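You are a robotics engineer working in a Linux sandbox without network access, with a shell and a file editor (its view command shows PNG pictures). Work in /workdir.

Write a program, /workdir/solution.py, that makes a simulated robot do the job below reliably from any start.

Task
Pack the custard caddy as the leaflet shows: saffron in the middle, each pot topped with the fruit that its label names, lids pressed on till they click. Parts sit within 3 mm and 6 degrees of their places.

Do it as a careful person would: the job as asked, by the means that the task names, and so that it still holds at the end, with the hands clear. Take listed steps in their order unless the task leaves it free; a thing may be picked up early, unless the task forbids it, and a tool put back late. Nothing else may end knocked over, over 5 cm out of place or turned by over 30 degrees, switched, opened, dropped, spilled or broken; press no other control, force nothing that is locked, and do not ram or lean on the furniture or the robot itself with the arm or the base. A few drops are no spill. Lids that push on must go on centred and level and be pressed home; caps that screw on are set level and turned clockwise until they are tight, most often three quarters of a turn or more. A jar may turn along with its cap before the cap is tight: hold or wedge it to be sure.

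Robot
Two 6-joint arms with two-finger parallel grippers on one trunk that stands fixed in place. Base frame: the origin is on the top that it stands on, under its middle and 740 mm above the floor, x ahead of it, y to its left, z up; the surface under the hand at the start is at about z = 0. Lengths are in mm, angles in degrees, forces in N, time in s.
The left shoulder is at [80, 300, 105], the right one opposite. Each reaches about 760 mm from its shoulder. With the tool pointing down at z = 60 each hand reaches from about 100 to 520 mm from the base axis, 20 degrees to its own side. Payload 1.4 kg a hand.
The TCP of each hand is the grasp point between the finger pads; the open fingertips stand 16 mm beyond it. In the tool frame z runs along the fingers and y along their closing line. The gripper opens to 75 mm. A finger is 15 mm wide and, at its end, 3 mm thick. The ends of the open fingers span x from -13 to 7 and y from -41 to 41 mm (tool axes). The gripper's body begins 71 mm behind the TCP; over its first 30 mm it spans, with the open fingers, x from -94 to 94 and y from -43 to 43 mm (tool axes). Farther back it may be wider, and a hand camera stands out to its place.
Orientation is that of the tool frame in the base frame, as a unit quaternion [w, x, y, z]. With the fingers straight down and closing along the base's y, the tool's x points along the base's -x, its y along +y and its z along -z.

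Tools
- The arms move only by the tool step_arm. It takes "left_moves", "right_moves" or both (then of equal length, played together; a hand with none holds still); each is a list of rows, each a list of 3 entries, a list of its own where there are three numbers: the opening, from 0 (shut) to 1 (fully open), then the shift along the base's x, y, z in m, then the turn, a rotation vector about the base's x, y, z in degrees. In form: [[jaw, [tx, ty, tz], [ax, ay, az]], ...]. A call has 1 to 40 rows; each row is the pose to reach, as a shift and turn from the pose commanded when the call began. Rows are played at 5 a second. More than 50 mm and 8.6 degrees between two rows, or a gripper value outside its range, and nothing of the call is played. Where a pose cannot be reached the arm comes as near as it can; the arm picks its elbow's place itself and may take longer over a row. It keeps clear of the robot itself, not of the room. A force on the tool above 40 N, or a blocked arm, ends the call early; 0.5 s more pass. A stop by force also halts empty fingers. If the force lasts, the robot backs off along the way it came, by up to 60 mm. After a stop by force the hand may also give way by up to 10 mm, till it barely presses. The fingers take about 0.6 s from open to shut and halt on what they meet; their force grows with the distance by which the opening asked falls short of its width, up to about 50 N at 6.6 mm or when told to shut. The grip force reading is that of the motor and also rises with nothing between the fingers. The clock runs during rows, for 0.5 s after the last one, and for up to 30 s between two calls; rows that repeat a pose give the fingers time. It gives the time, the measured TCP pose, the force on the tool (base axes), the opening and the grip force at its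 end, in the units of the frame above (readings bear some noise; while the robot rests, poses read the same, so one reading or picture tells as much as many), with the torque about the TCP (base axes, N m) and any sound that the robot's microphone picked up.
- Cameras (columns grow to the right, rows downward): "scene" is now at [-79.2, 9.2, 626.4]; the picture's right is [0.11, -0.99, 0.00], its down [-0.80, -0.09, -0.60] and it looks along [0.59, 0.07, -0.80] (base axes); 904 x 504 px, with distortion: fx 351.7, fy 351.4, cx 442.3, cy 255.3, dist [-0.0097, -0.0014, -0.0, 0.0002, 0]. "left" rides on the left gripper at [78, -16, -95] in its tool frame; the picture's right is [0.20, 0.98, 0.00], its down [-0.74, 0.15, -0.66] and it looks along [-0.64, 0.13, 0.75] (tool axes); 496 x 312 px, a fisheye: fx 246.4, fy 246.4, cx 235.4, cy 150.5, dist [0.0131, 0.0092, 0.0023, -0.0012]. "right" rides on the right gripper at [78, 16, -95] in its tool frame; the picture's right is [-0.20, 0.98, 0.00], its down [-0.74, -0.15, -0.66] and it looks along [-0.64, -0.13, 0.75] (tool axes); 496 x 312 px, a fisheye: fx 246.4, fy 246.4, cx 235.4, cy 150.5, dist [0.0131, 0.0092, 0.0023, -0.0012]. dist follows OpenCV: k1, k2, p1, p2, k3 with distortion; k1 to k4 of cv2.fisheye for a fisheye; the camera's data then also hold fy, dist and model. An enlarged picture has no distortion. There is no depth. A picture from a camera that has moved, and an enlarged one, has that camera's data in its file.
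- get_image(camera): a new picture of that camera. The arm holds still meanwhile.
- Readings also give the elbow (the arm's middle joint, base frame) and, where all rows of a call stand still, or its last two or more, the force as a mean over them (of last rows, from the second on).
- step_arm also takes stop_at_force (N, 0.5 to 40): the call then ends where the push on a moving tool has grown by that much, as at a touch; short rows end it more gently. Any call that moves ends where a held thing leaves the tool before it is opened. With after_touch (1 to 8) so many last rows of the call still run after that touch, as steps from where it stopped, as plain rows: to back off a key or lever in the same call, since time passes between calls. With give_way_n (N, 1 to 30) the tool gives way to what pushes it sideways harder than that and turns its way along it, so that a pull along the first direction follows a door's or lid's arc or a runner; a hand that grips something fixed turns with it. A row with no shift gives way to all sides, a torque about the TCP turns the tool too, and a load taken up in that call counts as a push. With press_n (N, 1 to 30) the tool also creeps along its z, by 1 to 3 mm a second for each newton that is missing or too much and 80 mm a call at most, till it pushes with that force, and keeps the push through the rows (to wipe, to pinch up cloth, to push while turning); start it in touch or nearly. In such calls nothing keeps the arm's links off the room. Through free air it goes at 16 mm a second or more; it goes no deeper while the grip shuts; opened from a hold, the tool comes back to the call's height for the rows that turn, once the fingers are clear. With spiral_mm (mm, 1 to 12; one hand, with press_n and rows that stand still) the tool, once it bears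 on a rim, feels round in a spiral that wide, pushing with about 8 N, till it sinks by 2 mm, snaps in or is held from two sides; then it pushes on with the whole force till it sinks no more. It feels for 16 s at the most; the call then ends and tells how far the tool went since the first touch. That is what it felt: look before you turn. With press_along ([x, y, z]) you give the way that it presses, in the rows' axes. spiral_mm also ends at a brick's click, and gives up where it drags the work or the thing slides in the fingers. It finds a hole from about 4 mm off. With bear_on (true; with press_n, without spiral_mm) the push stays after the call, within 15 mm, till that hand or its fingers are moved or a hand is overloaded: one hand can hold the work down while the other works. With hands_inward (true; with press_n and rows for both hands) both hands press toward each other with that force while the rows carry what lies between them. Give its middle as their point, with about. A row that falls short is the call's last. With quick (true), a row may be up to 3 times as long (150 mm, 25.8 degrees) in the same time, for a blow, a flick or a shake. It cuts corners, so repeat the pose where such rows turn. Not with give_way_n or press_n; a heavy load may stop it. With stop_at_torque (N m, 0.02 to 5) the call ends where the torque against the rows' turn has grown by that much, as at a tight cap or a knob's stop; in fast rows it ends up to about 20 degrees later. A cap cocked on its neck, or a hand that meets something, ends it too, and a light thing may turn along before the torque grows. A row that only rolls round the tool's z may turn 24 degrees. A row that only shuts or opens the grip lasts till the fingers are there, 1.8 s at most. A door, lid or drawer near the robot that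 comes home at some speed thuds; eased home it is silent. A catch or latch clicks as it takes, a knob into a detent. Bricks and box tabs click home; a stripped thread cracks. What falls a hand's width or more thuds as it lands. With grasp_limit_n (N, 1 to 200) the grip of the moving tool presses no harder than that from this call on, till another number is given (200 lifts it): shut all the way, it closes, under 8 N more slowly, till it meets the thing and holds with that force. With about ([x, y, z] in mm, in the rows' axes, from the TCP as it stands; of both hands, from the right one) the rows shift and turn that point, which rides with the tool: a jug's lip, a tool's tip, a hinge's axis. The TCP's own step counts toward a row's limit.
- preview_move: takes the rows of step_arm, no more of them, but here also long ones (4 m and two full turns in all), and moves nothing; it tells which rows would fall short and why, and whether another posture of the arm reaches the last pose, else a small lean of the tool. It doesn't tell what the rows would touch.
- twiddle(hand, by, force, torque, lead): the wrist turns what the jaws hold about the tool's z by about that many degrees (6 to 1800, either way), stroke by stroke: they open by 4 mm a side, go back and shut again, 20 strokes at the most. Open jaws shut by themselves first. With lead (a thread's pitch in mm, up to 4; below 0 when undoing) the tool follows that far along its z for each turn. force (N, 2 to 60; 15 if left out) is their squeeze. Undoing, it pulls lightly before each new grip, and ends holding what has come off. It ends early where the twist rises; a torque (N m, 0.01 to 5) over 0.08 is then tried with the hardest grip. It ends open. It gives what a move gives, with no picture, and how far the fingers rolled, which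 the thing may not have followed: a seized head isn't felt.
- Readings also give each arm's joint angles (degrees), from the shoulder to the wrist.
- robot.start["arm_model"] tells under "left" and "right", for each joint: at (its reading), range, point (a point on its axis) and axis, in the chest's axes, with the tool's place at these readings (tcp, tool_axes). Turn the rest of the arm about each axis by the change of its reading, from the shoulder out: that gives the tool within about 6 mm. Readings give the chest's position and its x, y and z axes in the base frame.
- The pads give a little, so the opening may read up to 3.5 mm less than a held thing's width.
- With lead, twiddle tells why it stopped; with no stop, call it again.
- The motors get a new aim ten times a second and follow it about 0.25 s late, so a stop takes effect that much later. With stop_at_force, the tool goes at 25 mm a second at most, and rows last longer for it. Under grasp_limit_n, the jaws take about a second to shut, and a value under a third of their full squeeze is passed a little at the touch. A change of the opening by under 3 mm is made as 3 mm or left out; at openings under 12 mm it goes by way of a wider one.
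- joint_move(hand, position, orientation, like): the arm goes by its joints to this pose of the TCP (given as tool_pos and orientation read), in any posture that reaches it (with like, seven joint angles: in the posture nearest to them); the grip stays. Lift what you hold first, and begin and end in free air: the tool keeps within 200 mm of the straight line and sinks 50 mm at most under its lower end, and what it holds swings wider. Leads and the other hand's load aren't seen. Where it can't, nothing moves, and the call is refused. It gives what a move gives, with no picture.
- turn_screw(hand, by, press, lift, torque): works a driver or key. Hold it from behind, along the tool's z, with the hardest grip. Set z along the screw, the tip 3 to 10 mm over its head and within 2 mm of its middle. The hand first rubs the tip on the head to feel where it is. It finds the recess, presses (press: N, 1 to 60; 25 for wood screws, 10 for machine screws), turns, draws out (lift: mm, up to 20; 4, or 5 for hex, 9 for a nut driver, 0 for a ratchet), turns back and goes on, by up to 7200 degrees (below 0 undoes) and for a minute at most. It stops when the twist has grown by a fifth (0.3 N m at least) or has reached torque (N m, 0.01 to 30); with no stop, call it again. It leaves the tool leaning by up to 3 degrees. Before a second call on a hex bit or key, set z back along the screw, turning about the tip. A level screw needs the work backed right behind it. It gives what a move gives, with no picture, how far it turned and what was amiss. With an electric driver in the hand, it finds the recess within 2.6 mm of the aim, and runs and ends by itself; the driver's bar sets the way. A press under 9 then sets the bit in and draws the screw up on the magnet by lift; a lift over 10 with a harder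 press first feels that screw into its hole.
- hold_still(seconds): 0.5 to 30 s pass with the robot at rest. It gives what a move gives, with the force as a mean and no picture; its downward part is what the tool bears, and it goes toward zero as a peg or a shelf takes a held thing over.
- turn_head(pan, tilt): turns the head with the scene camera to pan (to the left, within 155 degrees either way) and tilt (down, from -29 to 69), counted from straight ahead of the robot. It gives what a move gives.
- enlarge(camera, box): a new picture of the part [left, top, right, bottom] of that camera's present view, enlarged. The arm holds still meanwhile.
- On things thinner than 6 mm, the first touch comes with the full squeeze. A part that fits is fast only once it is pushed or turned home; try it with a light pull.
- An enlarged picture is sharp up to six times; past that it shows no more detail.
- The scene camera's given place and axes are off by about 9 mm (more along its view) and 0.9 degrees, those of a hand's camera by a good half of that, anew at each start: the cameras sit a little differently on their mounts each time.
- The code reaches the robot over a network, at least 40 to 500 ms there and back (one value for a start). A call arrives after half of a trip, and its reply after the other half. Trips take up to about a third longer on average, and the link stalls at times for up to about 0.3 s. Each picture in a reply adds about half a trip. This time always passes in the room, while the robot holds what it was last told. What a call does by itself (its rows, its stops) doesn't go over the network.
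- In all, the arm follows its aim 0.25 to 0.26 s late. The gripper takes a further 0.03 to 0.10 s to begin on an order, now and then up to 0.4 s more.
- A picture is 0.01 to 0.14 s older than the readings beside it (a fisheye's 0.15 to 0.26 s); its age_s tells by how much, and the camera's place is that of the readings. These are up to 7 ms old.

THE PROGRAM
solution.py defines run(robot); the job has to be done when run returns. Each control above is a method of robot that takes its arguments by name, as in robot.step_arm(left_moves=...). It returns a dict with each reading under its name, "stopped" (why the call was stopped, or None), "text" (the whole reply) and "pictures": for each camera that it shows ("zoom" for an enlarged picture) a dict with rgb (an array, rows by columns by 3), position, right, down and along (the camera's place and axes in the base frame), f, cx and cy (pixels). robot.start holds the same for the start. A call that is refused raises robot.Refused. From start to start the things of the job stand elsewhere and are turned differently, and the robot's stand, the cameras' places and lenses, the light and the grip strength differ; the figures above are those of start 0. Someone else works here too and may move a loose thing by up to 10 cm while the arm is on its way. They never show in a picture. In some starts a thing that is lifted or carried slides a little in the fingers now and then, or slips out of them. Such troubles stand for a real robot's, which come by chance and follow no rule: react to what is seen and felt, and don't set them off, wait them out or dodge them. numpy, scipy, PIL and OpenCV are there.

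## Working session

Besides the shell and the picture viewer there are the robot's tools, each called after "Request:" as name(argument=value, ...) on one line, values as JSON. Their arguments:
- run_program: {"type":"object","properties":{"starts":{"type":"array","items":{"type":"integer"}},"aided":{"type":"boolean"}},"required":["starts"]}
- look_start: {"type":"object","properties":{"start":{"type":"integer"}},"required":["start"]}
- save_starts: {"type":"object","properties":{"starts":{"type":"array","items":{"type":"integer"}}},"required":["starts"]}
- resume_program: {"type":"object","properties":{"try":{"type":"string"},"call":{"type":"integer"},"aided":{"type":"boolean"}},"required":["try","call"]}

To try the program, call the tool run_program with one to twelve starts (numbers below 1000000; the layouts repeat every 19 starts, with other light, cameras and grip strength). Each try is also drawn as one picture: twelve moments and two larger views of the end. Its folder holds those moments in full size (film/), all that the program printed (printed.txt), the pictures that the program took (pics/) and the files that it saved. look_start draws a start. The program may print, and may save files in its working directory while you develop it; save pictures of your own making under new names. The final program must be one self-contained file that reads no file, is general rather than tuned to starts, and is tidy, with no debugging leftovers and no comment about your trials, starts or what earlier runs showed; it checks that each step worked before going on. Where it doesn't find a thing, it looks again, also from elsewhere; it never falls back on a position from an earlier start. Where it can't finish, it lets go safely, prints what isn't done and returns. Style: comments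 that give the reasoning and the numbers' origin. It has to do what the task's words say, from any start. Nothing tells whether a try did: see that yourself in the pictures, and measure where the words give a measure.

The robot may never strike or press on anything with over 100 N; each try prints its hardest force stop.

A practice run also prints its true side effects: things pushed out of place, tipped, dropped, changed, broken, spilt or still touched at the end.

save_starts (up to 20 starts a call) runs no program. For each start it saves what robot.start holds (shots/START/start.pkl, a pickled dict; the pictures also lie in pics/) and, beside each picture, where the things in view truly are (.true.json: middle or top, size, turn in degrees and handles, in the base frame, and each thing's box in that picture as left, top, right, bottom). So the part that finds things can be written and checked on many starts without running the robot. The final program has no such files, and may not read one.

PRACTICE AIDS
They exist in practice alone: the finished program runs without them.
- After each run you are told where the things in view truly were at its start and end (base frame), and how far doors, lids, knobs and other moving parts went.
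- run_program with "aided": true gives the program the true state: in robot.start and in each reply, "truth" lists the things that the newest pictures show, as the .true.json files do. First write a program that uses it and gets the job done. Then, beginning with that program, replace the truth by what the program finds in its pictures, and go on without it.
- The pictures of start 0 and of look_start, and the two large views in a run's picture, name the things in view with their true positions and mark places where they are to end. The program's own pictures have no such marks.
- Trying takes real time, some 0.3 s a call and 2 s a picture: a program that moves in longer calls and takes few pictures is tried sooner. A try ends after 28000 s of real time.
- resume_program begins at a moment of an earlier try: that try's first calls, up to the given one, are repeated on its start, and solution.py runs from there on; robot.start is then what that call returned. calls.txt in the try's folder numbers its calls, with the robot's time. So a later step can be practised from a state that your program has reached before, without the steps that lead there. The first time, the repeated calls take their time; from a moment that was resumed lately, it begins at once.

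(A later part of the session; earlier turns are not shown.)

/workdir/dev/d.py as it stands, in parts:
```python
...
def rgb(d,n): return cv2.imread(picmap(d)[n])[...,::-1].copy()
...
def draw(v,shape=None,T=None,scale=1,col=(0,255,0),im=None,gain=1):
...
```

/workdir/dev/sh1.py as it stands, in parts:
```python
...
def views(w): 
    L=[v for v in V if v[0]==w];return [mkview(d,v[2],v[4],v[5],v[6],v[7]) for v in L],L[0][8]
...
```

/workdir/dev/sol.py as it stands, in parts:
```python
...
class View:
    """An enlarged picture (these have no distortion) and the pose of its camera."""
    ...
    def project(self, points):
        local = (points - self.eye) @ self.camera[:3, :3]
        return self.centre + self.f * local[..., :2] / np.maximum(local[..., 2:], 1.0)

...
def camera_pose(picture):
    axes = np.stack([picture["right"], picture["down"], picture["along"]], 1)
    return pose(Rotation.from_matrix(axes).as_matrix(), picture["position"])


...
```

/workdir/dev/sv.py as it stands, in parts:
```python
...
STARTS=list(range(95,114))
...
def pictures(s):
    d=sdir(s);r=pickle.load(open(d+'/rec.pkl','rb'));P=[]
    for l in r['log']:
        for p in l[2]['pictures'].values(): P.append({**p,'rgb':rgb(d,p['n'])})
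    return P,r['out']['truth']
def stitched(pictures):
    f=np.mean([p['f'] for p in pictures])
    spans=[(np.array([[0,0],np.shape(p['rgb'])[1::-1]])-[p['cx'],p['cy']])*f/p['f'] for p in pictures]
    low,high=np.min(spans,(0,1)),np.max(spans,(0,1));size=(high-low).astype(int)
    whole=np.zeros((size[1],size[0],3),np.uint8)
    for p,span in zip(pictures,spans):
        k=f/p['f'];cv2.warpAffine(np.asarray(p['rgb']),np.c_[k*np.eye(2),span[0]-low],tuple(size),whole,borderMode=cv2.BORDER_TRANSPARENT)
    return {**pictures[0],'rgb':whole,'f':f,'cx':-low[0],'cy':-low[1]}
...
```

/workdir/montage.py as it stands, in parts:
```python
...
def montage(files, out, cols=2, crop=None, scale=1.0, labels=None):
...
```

```bash
cd /workdir && cat src/50_robot.py src/60_room.py
```

```text
# ---------------------------------------------------------------------------
# The robot's controls, in terms of true poses.
# ---------------------------------------------------------------------------

FULL_OPENING = 75.0
# Row lengths, a row lasting 0.2 s: well under the limits of 50 mm and 8.6 degrees.
FREE_PACE, CARRY_PACE, SLOW_PACE = (36.0, 7 * DEG), (20.0, 4 * DEG), (7.0, 2 * DEG)
# How far each joint trails its command when crept to and fro, less a fifth against overshoot.
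FRICTION = np.array([0.12, 0.4, 0.4, 0.28, 0.2, 0.12]) * DEG
# Joint angles that draw an arm up and out of the scene camera's view of the table.
REST = {"left": np.array([20, -25, -10, 80, 0, 0]) * DEG,
        "right": np.array([-20, -25, -10, 80, 0, 0]) * DEG}


def camera_pose(picture):
    axes = np.stack([picture["right"], picture["down"], picture["along"]], 1)
    return pose(Rotation.from_matrix(axes).as_matrix(), picture["position"])


def tool_reading(reply, side):
    w, x, y, z = reply[side + "_orientation"]
    return pose(Rotation.from_quat([x, y, z, w]).as_matrix(), reply[side + "_tool_pos"])


class Lens:
    """Takes enlarged pictures of given points with one of the cameras."""

    def __init__(self, robot, name):
        given = robot.start["pictures"][name]
        self.robot, self.name, self.fisheye = robot, name, given.get("model") == "fisheye"
        self.f, self.centre = given["f"], np.array([given["cx"], given["cy"]])
        self.size = np.array(np.shape(given["rgb"])[1::-1])

    def pixels(self, camera, points):
        """Where points lie in the plain picture; its slight distortion doesn't matter here."""
        local = place_of(inv(camera), points)
        if self.fisheye:
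            angle = np.arctan2(norm(local[..., :2]), local[..., 2])
            return self.centre + self.f * angle[..., None] * unit(local[..., :2])
        return self.centre + self.f * local[..., :2] / np.maximum(local[..., 2:], 1.0)

    def sees(self, camera, points):
        pixels = self.pixels(camera, points)
        return np.all((pixels > 0) & (pixels < self.size), -1)

    def picture(self, camera, points):
        pixels = self.pixels(camera, points)
        low = np.clip(pixels.min(0), 0, self.size - 40)
        high = np.clip(pixels.max(0), low + 40, self.size)
        box = [float(v) for v in (*low, *high)]
        return self.robot.enlarge(camera=self.name, box=box)["pictures"]["zoom"]


def straight(A, B):
    """Poses from A to B, close enough together to stand for the line."""
    step = step_between(A, B)
    count = 2 + int(max(norm(step[:3]) / 8, norm(step[3:]) / (2 * DEG)))
    return moved(A, np.linspace(0, 1, count)[:, None] * step)


class Arm:
    """One arm, its gripper and its camera.

    Every move is given as a change from the last reading. The command's lead over the reading
    is thereby carried along, and nothing has to be known about it after a stop.
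    """

    def __init__(self, robot, side):
        self.robot, self.side, self.lens = robot, side, Lens(robot, side)
        mount = inv(tool_reading(robot.start, side)) @ camera_pose(robot.start["pictures"][side])
        self.model = ArmModel(side, mount)
        self.jaw, self.lead = FULL_OPENING, 0 * FRICTION
        self.note(robot.start)

    def note(self, reply):
        self.reply = reply
        self.q = self.model.joints_read(tool_reading(reply, self.side))
        self.opening = reply[self.side + "_gripper_width"]

    @property
    def tool(self):
        return self.model.tool_at(self.q)

    @property
    def camera(self):
        return self.tool @ self.model.mount

    def send(self, steps, **options):
        """Plays rows; true if they ran to their end."""
        rows = [[float(self.jaw / FULL_OPENING), (s[:3] / 1000).tolist(), (s[3:] / DEG).tolist()]
                for s in steps]
        self.note(self.robot.step_arm(**{self.side + "_moves": rows}, **options))
        return not self.reply["stopped"]

    def play(self, rows, **options):
        """Goes through rows of joint readings, each joint led by its friction's width."""
        leads = [self.lead]
        for change in np.diff(np.vstack([self.q, rows]), axis=0):
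            leads.append(np.clip(leads[-1] + 3 * change, -FRICTION, FRICTION))
        aims = self.model.reading_at(np.vstack([self.q, rows]) + leads)
        # Twenty rows turn the tool by less than half a turn, which a rotation vector can hold.
        # The last one is repeated, so that the arm is at rest for readings and pictures.
        for k in range(0, len(rows), 20):
            part = aims[k + 1:k + 21]
            if not self.send(step_between(aims[k], np.concatenate([part, part[-1:]])), **options):
                self.lead = 0 * FRICTION
                return False
        self.lead = np.clip(leads[-1] + rows[-1] - self.q, -FRICTION, FRICTION)
        return True

    def follow(self, joints, pace, **options):
        """Goes along a path of joint readings, starting and ending softly."""
        joints = np.vstack([self.q, joints])
        poses = self.model.reading_at(joints)
        steps = step_between(poses[:-1], poses[1:])
        length = np.cumsum(np.maximum(norm(steps[:, :3]) / pace[0], norm(steps[:, 3:]) / pace[1]))
        count = int(np.ceil(length[-1])) + 1
        speeds = np.r_[0.5, np.ones(max(count - 2, 0)), 0.5]
        at = np.cumsum(speeds) / speeds.sum() * length[-1]
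        return self.play(np.stack([np.interp(at, np.r_[0, length], q) for q in joints.T], 1), **options)

    def glide(self, tool, pace=SLOW_PACE, **options):
        """Moves the tool along a straight line."""
        return self.follow(self.model.joints_for(straight(self.tool, tool)[1:]), pace, **options)

    def settle(self, tool, within=1.0):
        """Goes there and corrects until the reading agrees; each move errs by about 1 mm."""
        for _ in range(8):
            step = step_between(self.tool, tool)
            if norm(step[:3]) < within and norm(step[3:]) < within * DEG:
                return True
            if not self.glide(tool):
                break
        return False

    def set_jaw(self, opening, **options):
        self.jaw = float(np.clip(opening, 0, FULL_OPENING))
        self.send(np.zeros((3, 6)), **options)

    def look(self, points):
        """A View of these points with the fingers marked as hidden."""
        picture = self.lens.picture(self.camera, points)
        self.q = self.model.joints_read(camera_pose(picture) @ inv(self.model.given_mount))
        view = View(picture, self.camera)
        for solid in Fingers(self.opening).solids:
            view.hide(place_of(self.tool, solid), 1.0)
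        return view


# ---------------------------------------------------------------------------
# What is known to stand on the table, and ways through it.
# ---------------------------------------------------------------------------

TRAVEL_MARGIN = 16.0


class Thing:
    def __init__(self, shape, T):
        self.shape, self.pose = shape, T

    @property
    def middle(self):
        return place_of(self.pose, self.shape.solid.middle)

    @property
    def cloud(self):
        return place_of(self.pose, self.shape.solid.cloud)


def clearance(tools, points, things):
    """For each tool pose, the least distance of its points from the table and the things."""
    world = place_of(tools, points)
    least = world[..., 2].min(-1)
    for thing in things:
        # Only points within 40 mm of a thing's bounds are worth measuring; more is ample anyway.
        cloud = thing.cloud
        near = np.all((world > cloud.min(0) - 40) & (world < cloud.max(0) + 40), -1)
        distance = np.full(near.shape, 40.0)
        distance[near] = thing.shape.solid.distance(place_of(inv(thing.pose), world[near]))
        least = np.minimum(least, distance.min(-1))
    return least


def way_between(model, start, goal, points, things):
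    """The lowest path of joint readings that keeps a margin, and the margin that it keeps."""
    ends = model.tool_at(np.array([start, goal]))
    wanted = min(TRAVEL_MARGIN, clearance(ends, points, things).min() - 1)
    best = None
    for rise in (None, 0, 15, 30, 50, 75, 110, 150):
        stations = [start, goal]
        if rise is not None:
            heights = ends[:, 2, 3]
            raised = shifted(ends, UP * (heights.max() + rise - heights)[:, None])
            stations[1:1] = np.clip(model.joints_for(raised), JOINT_LOW, JOINT_HIGH)
        path = np.vstack([np.linspace(a, b, 2 + int(abs(b - a).max() / (2 * DEG)))[1:]
                          for a, b in zip(stations, stations[1:])])
        margin = clearance(model.tool_at(path), points, things).min()
        if best is None or margin > best[1]:
            best = path, margin
        if margin >= wanted:
            break
    return best


def outlooks(model, point, distances):
    """Tool poses within reach from which the hand's camera faces a point."""
    azimuth = np.arctan2(*(point - model.foot[:3, 3])[1::-1])
    heading, lean, roll, distance = grid(np.arange(-90, 91, 22.5) * DEG + azimuth, np.arange(-30, 41, 14) * DEG,
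                                         np.array([-24, 0, 24]) * DEG, distances)
    tools = pose(tool_axes(heading, lean) @ rot_about(X, roll))
    cameras = tools @ model.mount
    tools[:, :3, 3] = point - distance[:, None] * cameras[:, :3, 2] - cameras[:, :3, 3]
    return tools[model.slack(tools) > 2 * DEG]
```

```bash
cd /workdir && cat dev/sv.py dev/d.py dev/rec.py tmp/e3.py tmp/e4.py build.sh
```

```text
from d import *
STARTS=list(range(95,114))
def sdir(s): return rundir(12 if s<105 else 13,s)
def pictures(s):
    d=sdir(s);r=pickle.load(open(d+'/rec.pkl','rb'));P=[]
    for l in r['log']:
        for p in l[2]['pictures'].values(): P.append({**p,'rgb':rgb(d,p['n'])})
    return P,r['out']['truth']
def stitched(pictures):
    f=np.mean([p['f'] for p in pictures])
    spans=[(np.array([[0,0],np.shape(p['rgb'])[1::-1]])-[p['cx'],p['cy']])*f/p['f'] for p in pictures]
    low,high=np.min(spans,(0,1)),np.max(spans,(0,1));size=(high-low).astype(int)
    whole=np.zeros((size[1],size[0],3),np.uint8)
    for p,span in zip(pictures,spans):
        k=f/p['f'];cv2.warpAffine(np.asarray(p['rgb']),np.c_[k*np.eye(2),span[0]-low],tuple(size),whole,borderMode=cv2.BORDER_TRANSPARENT)
    return {**pictures[0],'rgb':whole,'f':f,'cx':-low[0],'cy':-low[1]}
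if __name__=='__main__':
    ims=[]
    for s in (96,99,104,110):
        P,tr=pictures(s);v=View(stitched(P[3:11]),camera_pose(P[0]));print(v.size,v.f,P[1]['f'])
        x,y=np.meshgrid(np.arange(590,100,-2.),np.arange(630,-630,-2.),indexing='ij');G=np.stack([x,y,25+0*x],-1)
        L=cv2.remap(v.log(2),v.project(G).astype(np.float32),None,cv2.INTER_LINEAR);L=L-np.median(L.reshape(-1,3),0)
        a=L[...,0]-L[...,1];b=L[...,1]-L[...,2];bl=L[...,2]-L[...,0]
        u=np.clip(128+bl*400,0,255).astype(np.uint8);bg=cv2.medianBlur(u,61)
        ims+=[np.clip(np.exp(L)*190,0,255).astype(np.uint8)[...,::-1],np.clip(np.stack([60+b*0,60+b*400,60+a*400],-1),0,255).astype(np.uint8),cv2.cvtColor(np.clip(100+(u*1.-bg)*2.5,0,255).astype(np.uint8),cv2.COLOR_GRAY2BGR)]
    montage(ims,'../tmp/m0.png',3)
import os;os.environ['OMP_NUM_THREADS']=os.environ['OPENBLAS_NUM_THREADS']='1'
import sys,pickle,glob,time,json
sys.path[:0]=['/workdir/dev','/workdir']
from sol import *
from montage import montage
np.set_printoptions(suppress=True,linewidth=170,precision=3)
def rundir(n,s=None): return sorted(glob.glob(f'/workdir/runs/{n:03d}_start{"*" if s is None else s}'))[0]
def rec(n,s=None): return pickle.load(open(rundir(n,s)+'/rec.pkl','rb'))
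import functools
@functools.lru_cache(None)
def picmap(d):
    log=pickle.load(open(d+'/rec.pkl','rb'))['log'];ns=[p['n'] for l in log for p in l[2]['pictures'].values()]
    fs=[f for f in sorted(glob.glob(d+'/pics/*.png'),key=lambda f:int(f.split('/')[-1].split('_')[0])) if '/000_' not in f]
    if len(fs)!=len(ns): print('picmap',len(fs),len(ns));fs=fs[-len(ns):]
    return dict(zip(ns,fs))
def rgb(d,n): return cv2.imread(picmap(d)[n])[...,::-1].copy()
def mkview(d,n,camera,f,centre,hidden=None):
    v=View({'rgb':rgb(d,n),'f':f,'cx':centre[0],'cy':centre[1]},camera)
    if hidden is not None: v.hidden=hidden.copy()
    return v
def draw(v,shape=None,T=None,scale=1,col=(0,255,0),im=None,gain=1):
    if im is None:
        im=cv2.resize(np.clip(v.rgb[...,::-1]*float(gain),0,255).astype(np.uint8),None,fx=scale,fy=scale,interpolation=cv2.INTER_AREA if scale<1 else cv2.INTER_CUBIC)
    if shape is not None:
        rows=shape.edges(place_of(inv(T),v.eye));P=v.project(place_of(T,rows[:,:3]));ok=v.shows(P)
        for p,o in zip((P+.5)*scale-.5,ok):
            if abs(p).max()<5000: cv2.circle(im,(int(p[0]*8),int(p[1]*8)),8,col if o else (255,0,0),-1,cv2.LINE_AA,3)
    return im
"""dev recorder: exec'd into the solution namespace by experiments"""
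import pickle as _pk, time as _tm, sys as _sys
class Rec:
    def __init__(s,robot):
        s._r=robot;s.start=robot.start;s.Refused=robot.Refused;s.log=[];s.n=0;s.truth=robot.start.get('truth')
    def __getattr__(s,name):
        f=getattr(s._r,name)
        def g(**kw):
            s.n+=1
            r=f(**kw)
            if r.get('truth'): s.truth=r['truth']
            q={k:v for k,v in r.items() if k!='pictures'}
            q['pictures']={c:{**{k:v for k,v in p.items() if k!='rgb'},'n':s.n} for c,p in (r.get('pictures') or {}).items()}
            for p in (r.get('pictures') or {}).values(): p['n']=s.n
            s.log.append((name,kw,q));return r
        return g
    def dump(s,**extra):
        _pk.dump(dict(start=s.start,log=s.log,**extra),open('rec.pkl','wb'))

exec(open('/workdir/dev/rec.py').read())
class Sh:
    def __init__(s,solid): s.solid=solid
def truth_things(tr):
    out={}
    for i,t in enumerate(tr):
        h=np.array(t['size'])/2
        out[t['name']+str(i)]=Thing(Sh(Prism(-h,h)),standing(*t['centre'],t['yaw']*DEG))
    return out
def run(robot):
    R=Rec(robot);out={}
    try: work(R,out)
    finally: R.dump(out=out)
def work(R,out):
    arms={s:Arm(R,s) for s in ('left','right')}
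    for s,a in arms.items(): a.follow(np.linspace(a.q,REST[s],30)[1:],FREE_PACE)
    R.turn_head(pan=0,tilt=56)
    lens=Lens(R,'scene');r=R.get_image(camera='scene');cam=camera_pose(r['pictures']['scene']);tr=R.truth
    things=truth_things(tr)
    things={k:t for k,t in things.items() if 'leaflet' not in k}
    things['leaf']=Thing(Sh(Prism((0,-330,0),(200,330,290))),standing(540,0,0))
    for y0 in (-600,-220,180):
        lens.picture(cam,np.array([[x,y,z] for x in (120,560) for y in (y0,y0+420) for z in (0,60)]))
    c=[t for t in tr if t['name']=='custard caddy'][0]
    C=standing(*c['centre'][:2],0,c['yaw']*DEG)@pose(p=(0,2.5,0));out['C']=C
    corners=place_of(C,block((-110,-115,29),(110,110,29.1),300))
    v=View(lens.picture(cam,corners),cam)
    f=fit(Caddy(),C,[v],freedom(10,1,lever=v.eye-C[:3,3]),tries=4);f=fit(Caddy(),f.pose,[v],freedom(3,1));print('scene',f.score,step_between(C,f.pose).round(3))
    scene=C@inv(f.pose)@cam;out['scene']=scene
    obst=list(things.values())
    for s,a in arms.items():
        v=a.look(place_of(a.tool,finger_points(75)[:60]));v=View({'rgb':v.rgb,'f':v.f,'cx':v.centre[0],'cy':v.centre[1]},np.eye(4))
        T=inv(a.model.mount);ff=fit(Fingers(a.opening),T,[v],freedom(6,.5,lever=-T[:3,3]),tries=4);print(s,'fingers',ff.score,inv(ff.pose)[:3,3].round(1))
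        S=[];mid=place_of(C,(0,0,29))
        for k in range(9):
            O=outlooks(a.model,mid,[240,320]);pts=hand_points(75,a.model.mount)
            O=O[(clearance(O,pts,obst)>39)&(O[:,2,3]>130)];Q=a.model.joints_for(O)
            if S: j=np.argmax(np.min([norm((Q-x[0])*[2,1.5,1.5,1,1,.5]) for x in S],0))
            else: j=np.argmax(a.model.slack(O))
            path,mg=way_between(a.model,a.q,Q[j],pts,obst);a.follow(path,FREE_PACE)
            err=(a.q-Q[j])/DEG
            v=a.look(corners);wide=k<2
            f=fit(Caddy(),C,[v],freedom(8 if wide else 3,3 if wide else .8,lever=v.eye-C[:3,3]),tries=3 if wide else 1)
            true=C@inv(f.pose)@v.camera;p=step_between(v.camera,true)
            print(len(O),(Q[j]/DEG).round(),err.round(1),'%.2f %.2f pred %.1f %.2f'%(f.score,f.shown,norm(p[:3]),norm(p[3:])/DEG))
            if f.score>.4: S.append((a.q,true));a.model=a.model.calibrated(S,ff if ff.score>.5 else None)
        out[s]=(a.model.given_mount,a.model.errors,S)
        want=['tin','banana','pot'] if s=='left' else ['straw','grape','apple','dome']
        for w in want:
            cand=[(k,t) for k,t in things.items() if w in k and 'board' not in k]
            if not cand: continue
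            k,t=min(cand,key=lambda kt:norm(kt[1].middle-FOOT[s]-[250,0,0]));D=[]
            for i in range(8):
                O=outlooks(a.model,t.middle,[165,190]);pts=hand_points(75,a.model.mount)
                O=O[clearance(O,pts,obst)>18]
                if not len(O): break
                d=unit((O@a.model.mount)[:,:3,3]-t.middle)
                j=np.argmax(np.min([norm(d-x) for x in D],0)) if D else np.argmax(d[:,2]);D.append(d[j])
                path,mg=way_between(a.model,a.q,a.model.joints_for(O[j]),pts,obst);a.follow(path,FREE_PACE)
                v=a.look(t.middle+block([-1]*3,[1]*3,2)*(max(t.shape.solid.half)+6)*.9)
                out.setdefault('views',[]).append((w,s,R.n,a.q.copy(),v.camera,v.f,v.centre,v.hidden,t.pose))
        path,mg=way_between(a.model,a.q,REST[s],pts,obst);a.follow(path,FREE_PACE)

exec(open('/workdir/dev/rec.py').read())
def run(robot):
    R=Rec(robot);out={}
    try: work(R,out)
    finally: R.dump(out=out)
def work(R,out):
    arms={s:Arm(R,s) for s in ('left','right')}
    for s,a in arms.items(): a.follow(np.linspace(a.q,REST[s],30)[1:],FREE_PACE)
    R.turn_head(pan=0,tilt=56)
    lens=Lens(R,'scene');r=R.get_image(camera='scene');cam=camera_pose(r['pictures']['scene']);tr=R.truth;out['truth']=tr
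    px=lens.pixels(cam,block((100,-620,0),(580,620,60),2000));lo=np.clip(px.min(0),0,None);hi=np.minimum(px.max(0),lens.size)
    def tiles(nx,ny):
        for i in range(nx):
            for j in range(ny):
                a=lo+(hi-lo)*[i/nx,j/ny]-2;b=lo+(hi-lo)*[(i+1)/nx,(j+1)/ny]+2
                R.enlarge(camera='scene',box=[float(v) for v in (*np.maximum(a,0),*np.minimum(b,lens.size))])
    tiles(2,1);tiles(4,2)
    lens.picture(cam,block((480,-330,0),(700,330,290),2000))
    c=[t for t in tr if t['name']=='custard caddy'][0]['centre']
    lens.picture(cam,block((c[0]-125,c[1]-125,29),(c[0]+125,c[1]+125,30),2000))
    l=[t for t in tr if 'leaflet' in t['name']]
    if l:
        c=np.array(l[0]['centre']);lens.picture(cam,block(c+[-10,-200,-10],c+[10,-100,90],2000))
    R.turn_head(pan=0,tilt=-25)
#!/bin/bash
# ./build.sh [extra files]: solution.py = src/*.py + extras ; also dev/sol.py (no extras) for offline use
cd /workdir; cat src/*.py > dev/sol.py; cat dev/sol.py "$@" > solution.py; python3 -m py_compile solution.py
```

```bash
cd /workdir && cat dev/sh2.py dev/sh3.py dev/sh4.py dev/sh1.py
```

```text
from sh1 import *
def turned(profile,count=36): return np.vstack([ring(r,z,count) for r,z in profile])
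def tin(p):
    rb,rc,zc,h=p
    return Convex(turned([(rb,0),(rc,zc),(rc-.02,h)],48),lambda c,n:np.where(c[:,2:]>zc,(-.45,-1.5,-1.6),(-.1,-.4,-1.5)),90)
def banana(p):
    r,rt,c,h=p
    return Convex(turned([(rt,0),(r,c),(r,h-c),(rt,h)],48),lambda c,n:np.where(abs(n[:,2:])>.99,(.05,-.05,-.45),(-.2,-.27,-.7)),70)
def ball(n=12): return turned([(np.sin(a),np.cos(a)) for a in np.linspace(.01,np.pi-.01,n+1)],2*n)
def grape(p): return Convex(ball(14)*p+[0,0,11],lambda c,n:(-.7,-1.1,-.9),50)
SX=np.array([-14,-12.5,-9,-4,2,8,12,14.])
def straw(p):
    c=turned(zip(p[:8],SX),28)*[p[8]/15,1,1]
    return Convex(c@rot_about(Y,(90+p[9])*DEG).T+[0,0,14.5],lambda c,n:(-.8,-1.7,-1.6),60)
def apple(p):
    R,th,hl,cy,rx=p;th=th*DEG
    x,a=grid(np.linspace(-hl,hl,13),np.linspace(0,th,9));r=R*np.sqrt(1-(x/rx)**2)
    pts=np.vstack([np.stack([x,r*np.cos(a),r*np.sin(a)],1),[[-hl,0,0],[hl,0,0]]])*[1,S,1]+[0,-S*cy,0]
    cut=np.array([X,-X,-UP,[0,-S*np.sin(th),np.cos(th)]])
    return Convex(pts,lambda c,n:np.where((n@cut.T).max(1,keepdims=True)>.999,(-.2,-.25,-.6),(-.15,-.8,-1.2)),80)
if __name__=='__main__':
  ims=[]
  for w,make,p0,h,dof,sc in (('tin',tin,(17.6,18,30,38.6),20,(0,1,2),None),('banana',banana,(14.5,12.5,2,16),8,(0,1,2),None),('grape',grape,(12.5,11,11),11,(0,1,2),None),
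        ('straw',straw,(6,11,14.5,15.3,14,11,7,2,14.5,20),14,(0,1,2,5),[1]*9+[3]),('apple',apple,(24,66,18,12,24),11,(0,1,2,5),[1,3,1,0,1])):
    vs,T=views(w);T=shifted(T,-UP*h)
    if w=='apple':
        best=[]
        for S in (1,-1): f=fit(type('A',(),dict(detail=.25,edges=staticmethod(apple(p0).edges))),T,vs,freedom(3,(0,0,3)));best.append((f.score,S,f.pose))
        print([b[:2] for b in best]);_,S,T=max(best,key=lambda b:b[0])
    else: T=fit(type('A',(),dict(detail=.25,edges=staticmethod(make(p0).edges))),T,vs,freedom(3)).pose
    print(w,views(w)[1][:3,3],(turn_of(T[:3,:3])/DEG).round(1));p,T=tune(make,p0,T,vs,dof,sc=sc)
    c=place_of(inv(views(w)[1]),place_of(T,make(p).cloud));print('  bbox in truth frame',c.min(0),c.max(0))
    ims+=[draw(v,make(p),T,.62,gain=1.5) for v in vs[:6]]
  montage(ims,'../tmp/m0.png',6)
from sh2 import *
import sh2;sh2.S=1
from bundle import *
def straw(p):
    c=turned(zip(p[:8],SX*p[10]/14),28)*[p[8]/15,1,1]
    return Convex(c@rot_about(Y,(90+p[9])*DEG).T+[0,0,14.5],lambda c,n:(-.8,-1.7,-1.6),70)
ims=[]
for w,make,p0,sp,T0 in (('tin',tin,(17.3,17.9,29.5,38.7),[.5]*4,(457.7,384.5,13)),('banana',banana,(14.5,13,2,16),[.5]*4,(215.6,271.1,2.3)),('grape',grape,(12.5,11,11),[.4]*3,(468.2,-124.2,.3)),
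        ('straw',straw,(8,12,15,15.5,14,11,7,2,14.5,20,14),[1.5]*9+[6,1],(225.9,-89.9,.8)),('apple',apple,(23.6,65,18,12,24),[.5,2,.4,0,.5],(428.4,-428.8,2.2))):
    vs,T=views(w);Tt=T.copy();T=T.copy();T[:3,3]=T0;sets=[[T,vs]]
    p=bundle(make,p0,sp,sets,spose=(3,3,3,.5,.5,.7));T=sets[0][0];print(w,T[:3,3]);colours(make(p),T,vs)
    c=place_of(inv(Tt),place_of(T,make(p).cloud));print('  bbox in truth frame',c.min(0),c.max(0))
    if w=='straw': ims+=[draw(v,make(p),T,.62,gain=1.5) for v in vs[:6]]
for w in ('pot','dome'): ims+=[draw(v,None,None,.62,gain=1.3) for v in views(w)[0][:6]]
montage(ims,'../tmp/m0.png',6)
from sh2 import *
from bundle import *
class Lid:
    def __init__(s,p):
        s.p=p;s.count=40
        s.hull=Convex(turned([(p[1],0),(p[3],25),(p[4],33),(p[5],39),(p[6],p[7])],48),lambda c,n:any_change(-.2),40)
    def edges(s,eye):
        p=s.p;k=s.count//40;s.hull.count=s.count
        return np.vstack([arc(p[0],p[2],.25*BRIGHTER,eye,(0,180),56*k),arc(p[1],p[2],-.2*BRIGHTER,eye,(0,180),40*k),s.hull.edges(eye)])
class Pot:
    def __init__(s,p):
        s.p=p;s.count=40
        s.hull=Convex(turned([(p[0],p[1]),(p[0],p[2])],48),lambda c,n:np.where(abs(n[:,2:])>.9,(.1,-.05,-.6),(.1,-.05,-.5)),40)
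    def edges(s,eye):
        p=s.p;k=s.count//40;s.hull.count=s.count
        return np.vstack([s.hull.edges(eye),arc(p[0],p[2],(-.11,-.1,0),eye,(0,70),40*k),arc(p[3],p[4],-.12*BRIGHTER,eye,(0,80),40*k),arc(p[3],p[4],.12*BRIGHTER,eye,(100,180),40*k),
           arc(p[5],p[4],-.13*BRIGHTER,eye,(0,80),40*k),arc(p[5],p[4],.13*BRIGHTER,eye,(100,180),40*k),arc(p[6],p[7],any_change(.14),eye,(0,80),40*k)])
def terms(u):
    x,y,z=u.T;return np.stack([1+0*x,x,y,z,x*y,x*z,y*z,x*x,y*y,x*x*x,x*x*y,x*x*z,x*y*y,x*y*z,y*y*y,y*y*z],1)
U=ball(14)
def straw(p): return Convex(U*(terms(U)@p)[:,None]+[0,0,14.5],lambda c,n:(-.8,-1.7,-1.6),70)
if __name__=='__main__':
  ims=[]
  for w,make,p0,sp,h,det in (('dome',Lid,(26.2,29.4,8,29,27,23,17,43),[.5,.3,1,.5,1,1,1,.5],21.5,.25),('pot',Pot,(26.7,4,42.9,23.6,53,25.4,28,45.5),[.4,1,1,.4,.1,.4,.2,1],26.5,.25),('straw',straw,[15]+[0]*15,[1.5]*16,14.5,.4)):
    vs,T=views(w);Tt=T.copy();T=shifted(T,-UP*h)
    T=fit(W(make(p0),det),T,vs,freedom(2.5),tries=2).pose;sets=[[T,vs]]
    p=bundle(make,p0,sp,sets,detail=det,spose=(3,3,3,.5,.5,.3) if w!='straw' else (.3,.3,.3,.1,.1,.1));T=sets[0][0];print(w,T[:3,3],Tt[:3,3]);colours(make(p),T,vs)
    if w=='straw': c=make(p).cloud;print('  bbox',c.min(0),c.max(0))
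    ims+=[draw(v,make(p),T,.62,gain=1.3) for v in vs[:6]]
  montage(ims,'../tmp/m0.png',6)
from d import *
from scipy.optimize import minimize
from scipy.ndimage import map_coordinates
r=rec(11);d=rundir(11);V=r['out']['views']
def views(w): 
    L=[v for v in V if v[0]==w];return [mkview(d,v[2],v[4],v[5],v[6],v[7]) for v in L],L[0][8]
def strength(shape,T,vs,pitch=2.5,per=False):
    tot=[]
    for v in vs:
        rows=shape.edges(place_of(inv(T),v.eye));P=place_of(T,rows[:,POINT]);px=v.project(P);ok=v.shows(px)
        al=unit(v.project(P+.05*rows[:,ALONG]@T[:3,:3].T)-px);ac=v.project(P+.05*rows[:,ACROSS]@T[:3,:3].T)-px
        n=al@np.array([[0,1.],[-1,0]]);n*=np.sign((n*ac).sum(1))[:,None];L=v.log(.7*pitch)
        def at(p): return np.stack([map_coordinates(L[...,c],[p[:,1],p[:,0]],order=1,mode='nearest') for c in range(3)],1)
        j=at(px+pitch*n)-at(px-pitch*n);ch=rows[:,CHANGE];free=np.isnan(ch[:,1]);ch=np.nan_to_num(ch);j0=j
        g=ch.mean(1,keepdims=True);dm=.55*(norm(ch-g)>.2*norm(ch))[:,None]*~free[:,None];ch=ch-dm*g;j=j-dm*j.mean(1,keepdims=True)
        like=(j*unit(ch)).sum(1);un=np.sqrt(np.maximum(norm(j)**2-like**2,0));s=np.where(free,norm(j),like-.6*un)/(.5*norm(ch))
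        tot.append((rows,j0,ok) if per else (np.tanh(.6*s)*ok).mean())
    return tot if per else np.mean(tot)
def tune(make,p0,T,vs,dof=(0,1,2),pitches=(8,4,2.2),sc=None):
    p=np.array(p0,float);n=len(p);sc=np.ones(n) if sc is None else np.array(sc,float)
    for pitch in pitches:
        def TT(z):
            s=np.zeros(6);s[list(dof)]=z[n:];s[3:]*=3*DEG;return moved(T,s)
        res=minimize(lambda z:-strength(make(p+z[:n]*sc),TT(z),vs,pitch),np.zeros(n+len(dof)),method='L-BFGS-B',options=dict(eps=.02,maxiter=25),bounds=[(-pitch/3,pitch/3)]*(n+len(dof)))
        p=p+res.x[:n]*sc;T=TT(res.x);print(pitch,round(-res.fun,3),p.round(2),T[:3,3].round(1),(turn_of(T[:3,:3])/DEG).round(1))
        # per-view aim correction
        for v in vs:
            c0=v.centre.copy()
            def g(z): v.centre=c0+z;return -strength(make(p),T,[v],pitch)
            z=minimize(g,np.zeros(2),method='L-BFGS-B',options=dict(eps=.1,maxiter=8),bounds=[(-pitch,pitch)]*2).x;v.centre=c0+z
    return p,T
def hull_of(w,test,half=24,step=.5):
    vs,T=views(w);g=np.arange(-half,half+.01,step);P=np.stack(grid(g,g,g),1);cnt=np.zeros(len(P))
    for v in vs:
        m=test(v.log(2)).astype(np.uint8);m=cv2.morphologyEx(m,cv2.MORPH_OPEN,np.ones((9,9),np.uint8));n,lab=cv2.connectedComponents(m);m=(lab==lab[248,248]).astype(np.uint8)
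        h=cv2.convexHull(cv2.findNonZero(m));cv2.fillConvexPoly(m,h,1)
        px=np.clip(np.rint(v.project(place_of(T,P))),0,495).astype(int);cnt+=m[px[:,1],px[:,0]]
    return P[cnt>=len(vs)]
if __name__=='__main__':
    P=hull_of('straw',lambda L:L[...,0]-L[...,1]>.55)
    print(P.min(0),P.max(0),P.mean(0))
    for ax in (0,1):
      for x in np.arange(-16,17,4):
        S=P[P[:,ax]==x]
        if len(S): print(ax,x,S.min(0),S.max(0))
    for w in ('tin','banana','straw','grape','apple'):
        vs,T=views(w);print(w,T[:3,3],[ (v.log(6)[248,248]-np.median(v.log(6)[[10,485]].reshape(-1,3),0)).round(2).tolist() for v in vs[:5]])
```

View /workdir/tmp/m0.png

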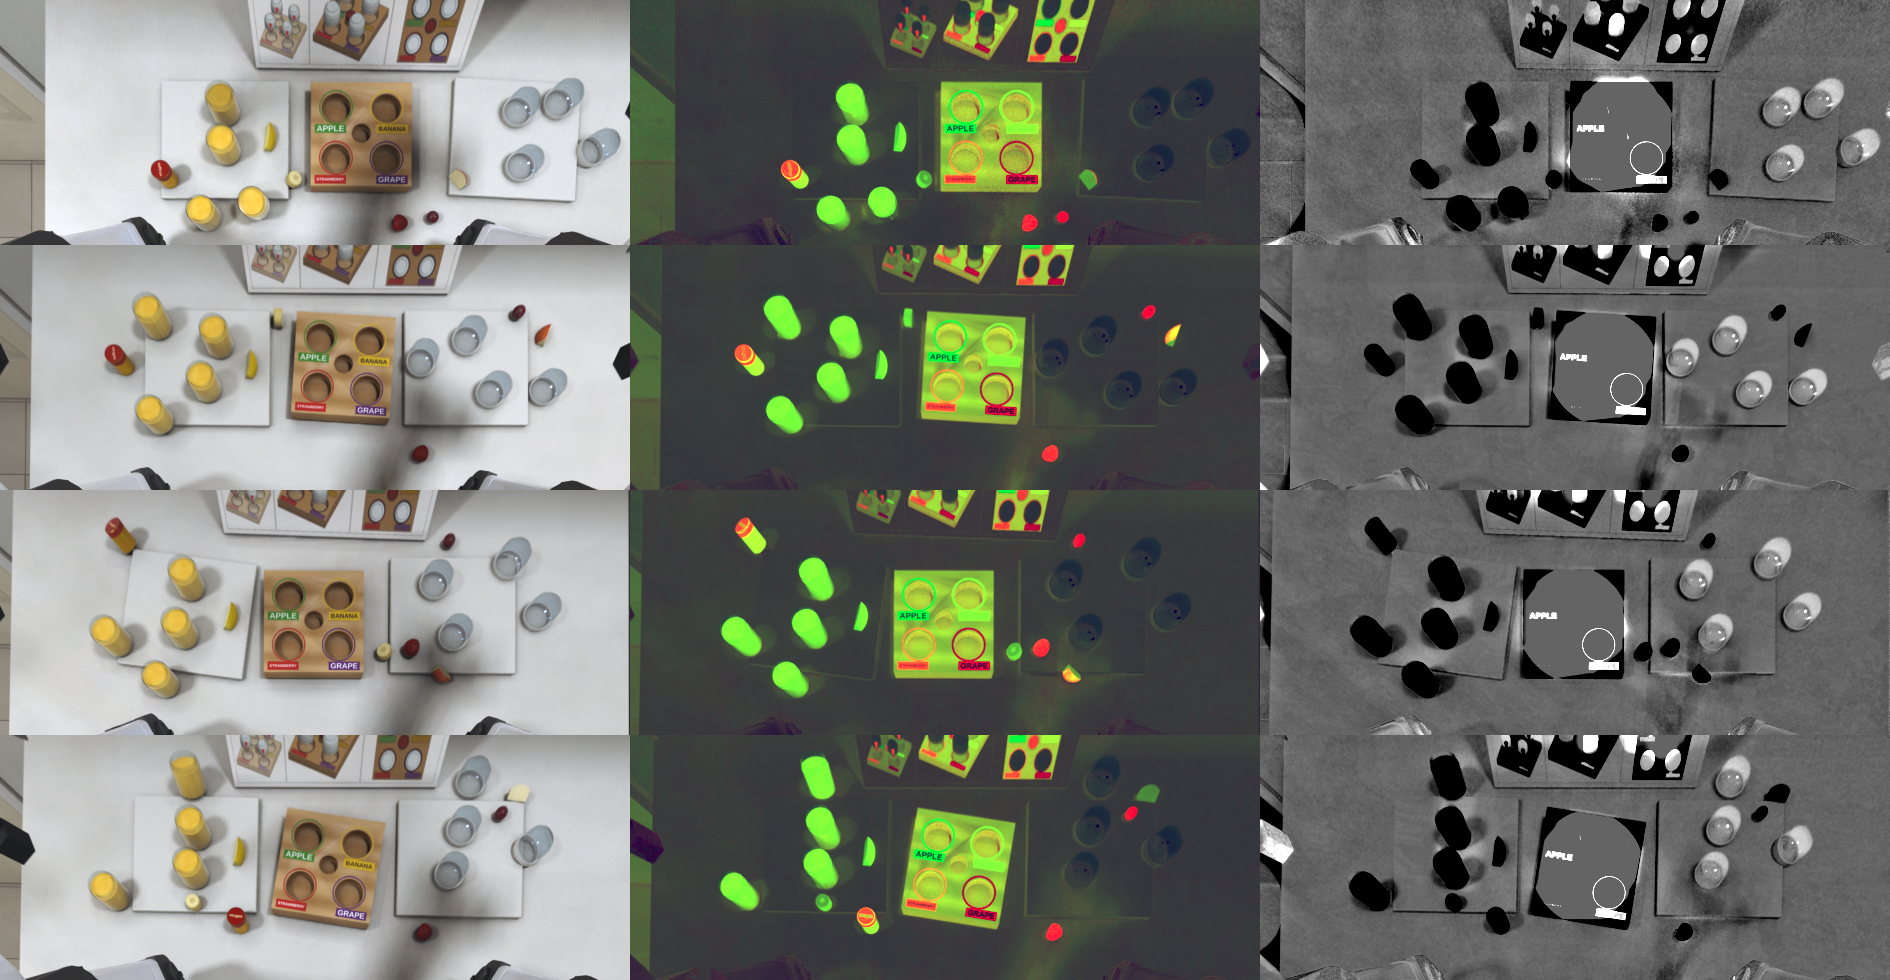

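```bash
cd /workdir/dev && cat > v2.py <<'E'
from sv import *
from sh1 import views
ims=[]
for w in ('pot','dome'): ims+=[draw(v,None,None,.6,gain=1.2) for v in views(w)[0][:3]]
for s in (96,104):
    P,tr=pictures(s);v=View(stitched(P[3:11]),camera_pose(P[0]))
    for n in ('custard pot','dome lid','lemon wedge'):
        t=[t for t in tr if t['name']==n][0];c=v.project(np.array(t['centre'],float)).astype(int)
        ims.append(cv2.resize(v.rgb[max(c[1]-100,0):c[1]+100,max(c[0]-100,0):c[0]+100,::-1],(298,298),interpolation=cv2.INTER_CUBIC))
montage(ims,'../tmp/m0.png',6)
a=cv2.imread('../tmp/m0.png');b=np.hstack([pictures(s)[0][11]['rgb'][...,::-1] for s in (96,104)])
b=cv2.resize(b,(a.shape[1],int(b.shape[0]*a.shape[1]/b.shape[1])));cv2.imwrite('../tmp/m0.png',np.vstack([a,b]))
E
python3 v2.py
```

```text
Traceback (most recent call last):
  File "/workdir/dev/v2.py", line 8, in <module>
    t=[t for t in tr if t['name']==n][0];c=v.project(np.array(t['centre'],float)).astype(int)
      ~~~~~~~~~~~~~~~~~~~~~~~~~~~~~~~^^^
IndexError: list index out of range
```

```bash
cd /workdir/dev && python3 -c "
from sv import *
import collections
for s in STARTS:
    P,tr=pictures(s);print(s,dict(collections.Counter(t['name'].split()[-1] for t in tr)))
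print(tr[:3])
"; ls ../shots/0 ../shots/0/pics; python3 -c "
import json;d=json.load(open('/workdir/shots/0/pics/000_scene.true.json'));print(json.dumps(d)[:1500])"
```

```text
95 {'caddy': 1, 'tin': 1, 'pot': 4, 'strawberry': 1, 'grape': 1, 'piece': 1, 'slice': 1, 'lid': 4, 'board': 2}
96 {'caddy': 1, 'tin': 1, 'pot': 4, 'strawberry': 1, 'grape': 1, 'piece': 1, 'slice': 1, 'lid': 4, 'board': 2}
97 {'caddy': 1, 'tin': 1, 'pot': 4, 'strawberry': 1, 'grape': 1, 'piece': 1, 'slice': 1, 'lid': 4, 'board': 2}
98 {'caddy': 1, 'tin': 1, 'pot': 4, 'strawberry': 1, 'grape': 1, 'piece': 1, 'slice': 1, 'lid': 4, 'board': 2}
99 {'caddy': 1, 'tin': 1, 'pot': 4, 'strawberry': 1, 'grape': 1, 'piece': 1, 'slice': 1, 'lid': 4, 'board': 2}
100 {'caddy': 1, 'tin': 1, 'pot': 4, 'strawberry': 1, 'grape': 1, 'piece': 1, 'slice': 1, 'lid': 4, 'board': 2}
101 {'caddy': 1, 'tin': 1, 'pot': 4, 'strawberry': 1, 'grape': 1, 'piece': 1, 'slice': 1, 'lid': 4, 'board': 1, 'wedge': 1}
102 {'caddy': 1, 'tin': 1, 'pot': 4, 'strawberry': 1, 'grape': 1, 'piece': 1, 'slice': 1, 'lid': 4, 'board': 1, 'wedge': 1}
103 {'caddy': 1, 'tin': 1, 'pot': 4, 'strawberry': 1, 'grape': 1, 'piece': 1, 'slice': 1, 'lid': 4, 'board': 2}
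104 {'caddy': 1, 'tin': 1, 'pot': 4, 'strawberry': 1, 'grape': 1, 'piece': 1, 'slice': 1, 'lid': 4, 'board': 2}
105 {'caddy': 1, 'tin': 1, 'pot': 4, 'strawberry': 1, 'grape': 1, 'piece': 1, 'slice': 1, 'lid': 4, 'wedge': 1, 'board': 1}
106 {'caddy': 1, 'tin': 1, 'pot': 4, 'strawberry': 1, 'grape': 1, 'piece': 1, 'slice': 1, 'lid': 4, 'board': 2}
107 {'caddy': 1, 'tin': 1, 'pot': 4, 'strawberry': 1, 'grape': 1, 'piece': 1, 'slice': 1, 'lid': 4, 'board': 1, 'wedge': 1}
108 {'caddy': 1, 'tin': 1, 'pot': 4, 'strawberry': 1, 'grape': 1, 'piece': 1, 'slice': 1, 'lid': 4, 'board': 2}
109 {'caddy': 1, 'tin': 1, 'pot': 4, 'strawberry': 1, 'grape': 1, 'piece': 1, 'slice': 1, 'lid': 4, 'board': 2}
110 {'caddy': 1, 'tin': 1, 'pot': 4, 'strawberry': 1, 'grape': 1, 'piece': 1, 'slice': 1, 'lid': 4, 'board': 2}
111 {'caddy': 1, 'tin': 1, 'pot': 4, 'strawberry': 1, 'grape': 1, 'piece': 1, 'slice': 1, 'lid': 4, 'board': 2}
112 {'caddy': 1, 'tin': 1, 'pot': 4, 'strawberry': 1, 'grape': 1, 'piece': 1, 'slice': 1, 'lid': 4, 'board': 2}
113 {'caddy': 1, 'tin': 1, 'pot': 4, 'strawberry': 1, 'grape': 1, 'piece': 1, 'slice': 1, 'lid': 4, 'board': 1, 'wedge': 1}
[{'name': 'custard caddy', 'centre': [349.0, 67.0, 15.0], 'size': [200.0, 205.0, 29.0], 'yaw': 180.0, 'tilt': 0, 'foot_top_z': [0.0, 29.0]}, {'name': 'saffron tin', 'centre': [398.0, 233.0, 30.0], 'size': [36.0, 36.0, 39.0], 'yaw': -90.0, 'tilt': 0, 'foot_top_z': [10.0, 49.0]}, {'name': 'custard pot', 'centre': [384.0, 471.0, 33.0], 'size': [56.0, 56.0, 53.0], 'yaw': 86.0, 'tilt': 17, 'foot_top_z': [-1.0, 67.0]}]
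../shots/0:
pics
start.pkl

../shots/0/pics:
000_left.json
000_left.png
000_left.true.json
000_right.json
000_right.png
000_right.true.json
000_scene.json
000_scene.png
000_scene.true.json
{"time_s": 0.0, "things": [{"name": "custard caddy", "centre": [363.0, 12.0, 15.0], "size": [200.0, 205.0, 29.0], "yaw": -98.0, "tilt": 0, "foot_top_z": [0.0, 29.0], "box": [402, 208, 518, 311]}, {"name": "saffron tin", "centre": [507.0, 365.0, 24.0], "size": [36.0, 36.0, 39.0], "yaw": 95.0, "tilt": 20, "foot_top_z": [-1.0, 49.0], "box": [313, 181, 332, 203]}, {"name": "custard pot", "centre": [252.0, 399.0, 37.0], "size": [56.0, 56.0, 53.0], "yaw": -126.0, "tilt": 0, "foot_top_z": [10.0, 63.0], "box": [265, 258, 282, 293]}, {"name": "custard pot", "centre": [318.0, 271.0, 37.0], "size": [56.0, 56.0, 53.0], "yaw": 90.0, "tilt": 0, "foot_top_z": [10.0, 63.0], "box": [319, 237, 352, 273]}, {"name": "custard pot", "centre": [428.0, 454.0, 27.0], "size": [56.0, 56.0, 53.0], "yaw": 8.0, "tilt": 0, "foot_top_z": [0.0, 53.0], "box": [262, 196, 290, 228]}, {"name": "custard pot", "centre": [418.0, 271.0, 37.0], "size": [56.0, 56.0, 53.0], "yaw": 90.0, "tilt": 0, "foot_top_z": [10.0, 63.0], "box": [335, 203, 364, 236]}, {"name": "ripe strawberry", "centre": [203.0, -130.0, 14.0], "size": [31.0, 31.0, 29.0], "yaw": 112.0, "tilt": 0, "foot_top_z": [0.0, 29.0], "box": [525, 323, 543, 342]}, {"name": "seedless grape", "centre": [500.0, -259.0, 11.0], "size": [25.0, 22.0, 22.0], "yaw": -29.0, "tilt": 0, "foot_top_z": [0.0, 22.0], "box": [580, 215, 591, 225]}, {"name": "apple piece", "centre": [344.0, -179.0, 21.0], "size": [36.0, 24.0, 22.0], "yaw": 54.0, "tilt": 0, "foot_top_z": [10.0, 32
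```

```bash
cd /workdir/dev && sed -i 's/for s in (96,104):$/for s in (101,107):/' v2.py && python3 v2.py && python3 -c "
from sv import *
for s in (101,102,105,107,113): print([t for t in pictures(s)[1] if 'lemon' in t['name']])"
```

```text
[{'name': 'lemon wedge', 'centre': [368.0, 283.0, 20.0], 'size': [50.0, 24.0, 20.0], 'yaw': 175.0, 'tilt': 0, 'foot_top_z': [10.0, 31.0]}]
[{'name': 'lemon wedge', 'centre': [329.0, 242.0, 20.0], 'size': [50.0, 24.0, 20.0], 'yaw': 175.0, 'tilt': 0, 'foot_top_z': [10.0, 31.0]}]
[{'name': 'lemon wedge', 'centre': [361.0, 287.0, 20.0], 'size': [50.0, 24.0, 20.0], 'yaw': 170.0, 'tilt': 0, 'foot_top_z': [10.0, 31.0]}]
[{'name': 'lemon wedge', 'centre': [368.0, 283.0, 20.0], 'size': [50.0, 24.0, 20.0], 'yaw': 175.0, 'tilt': 0, 'foot_top_z': [10.0, 31.0]}]
[{'name': 'lemon wedge', 'centre': [318.0, 233.0, 20.0], 'size': [50.0, 24.0, 20.0], 'yaw': 175.0, 'tilt': 0, 'foot_top_z': [10.0, 31.0]}]
```

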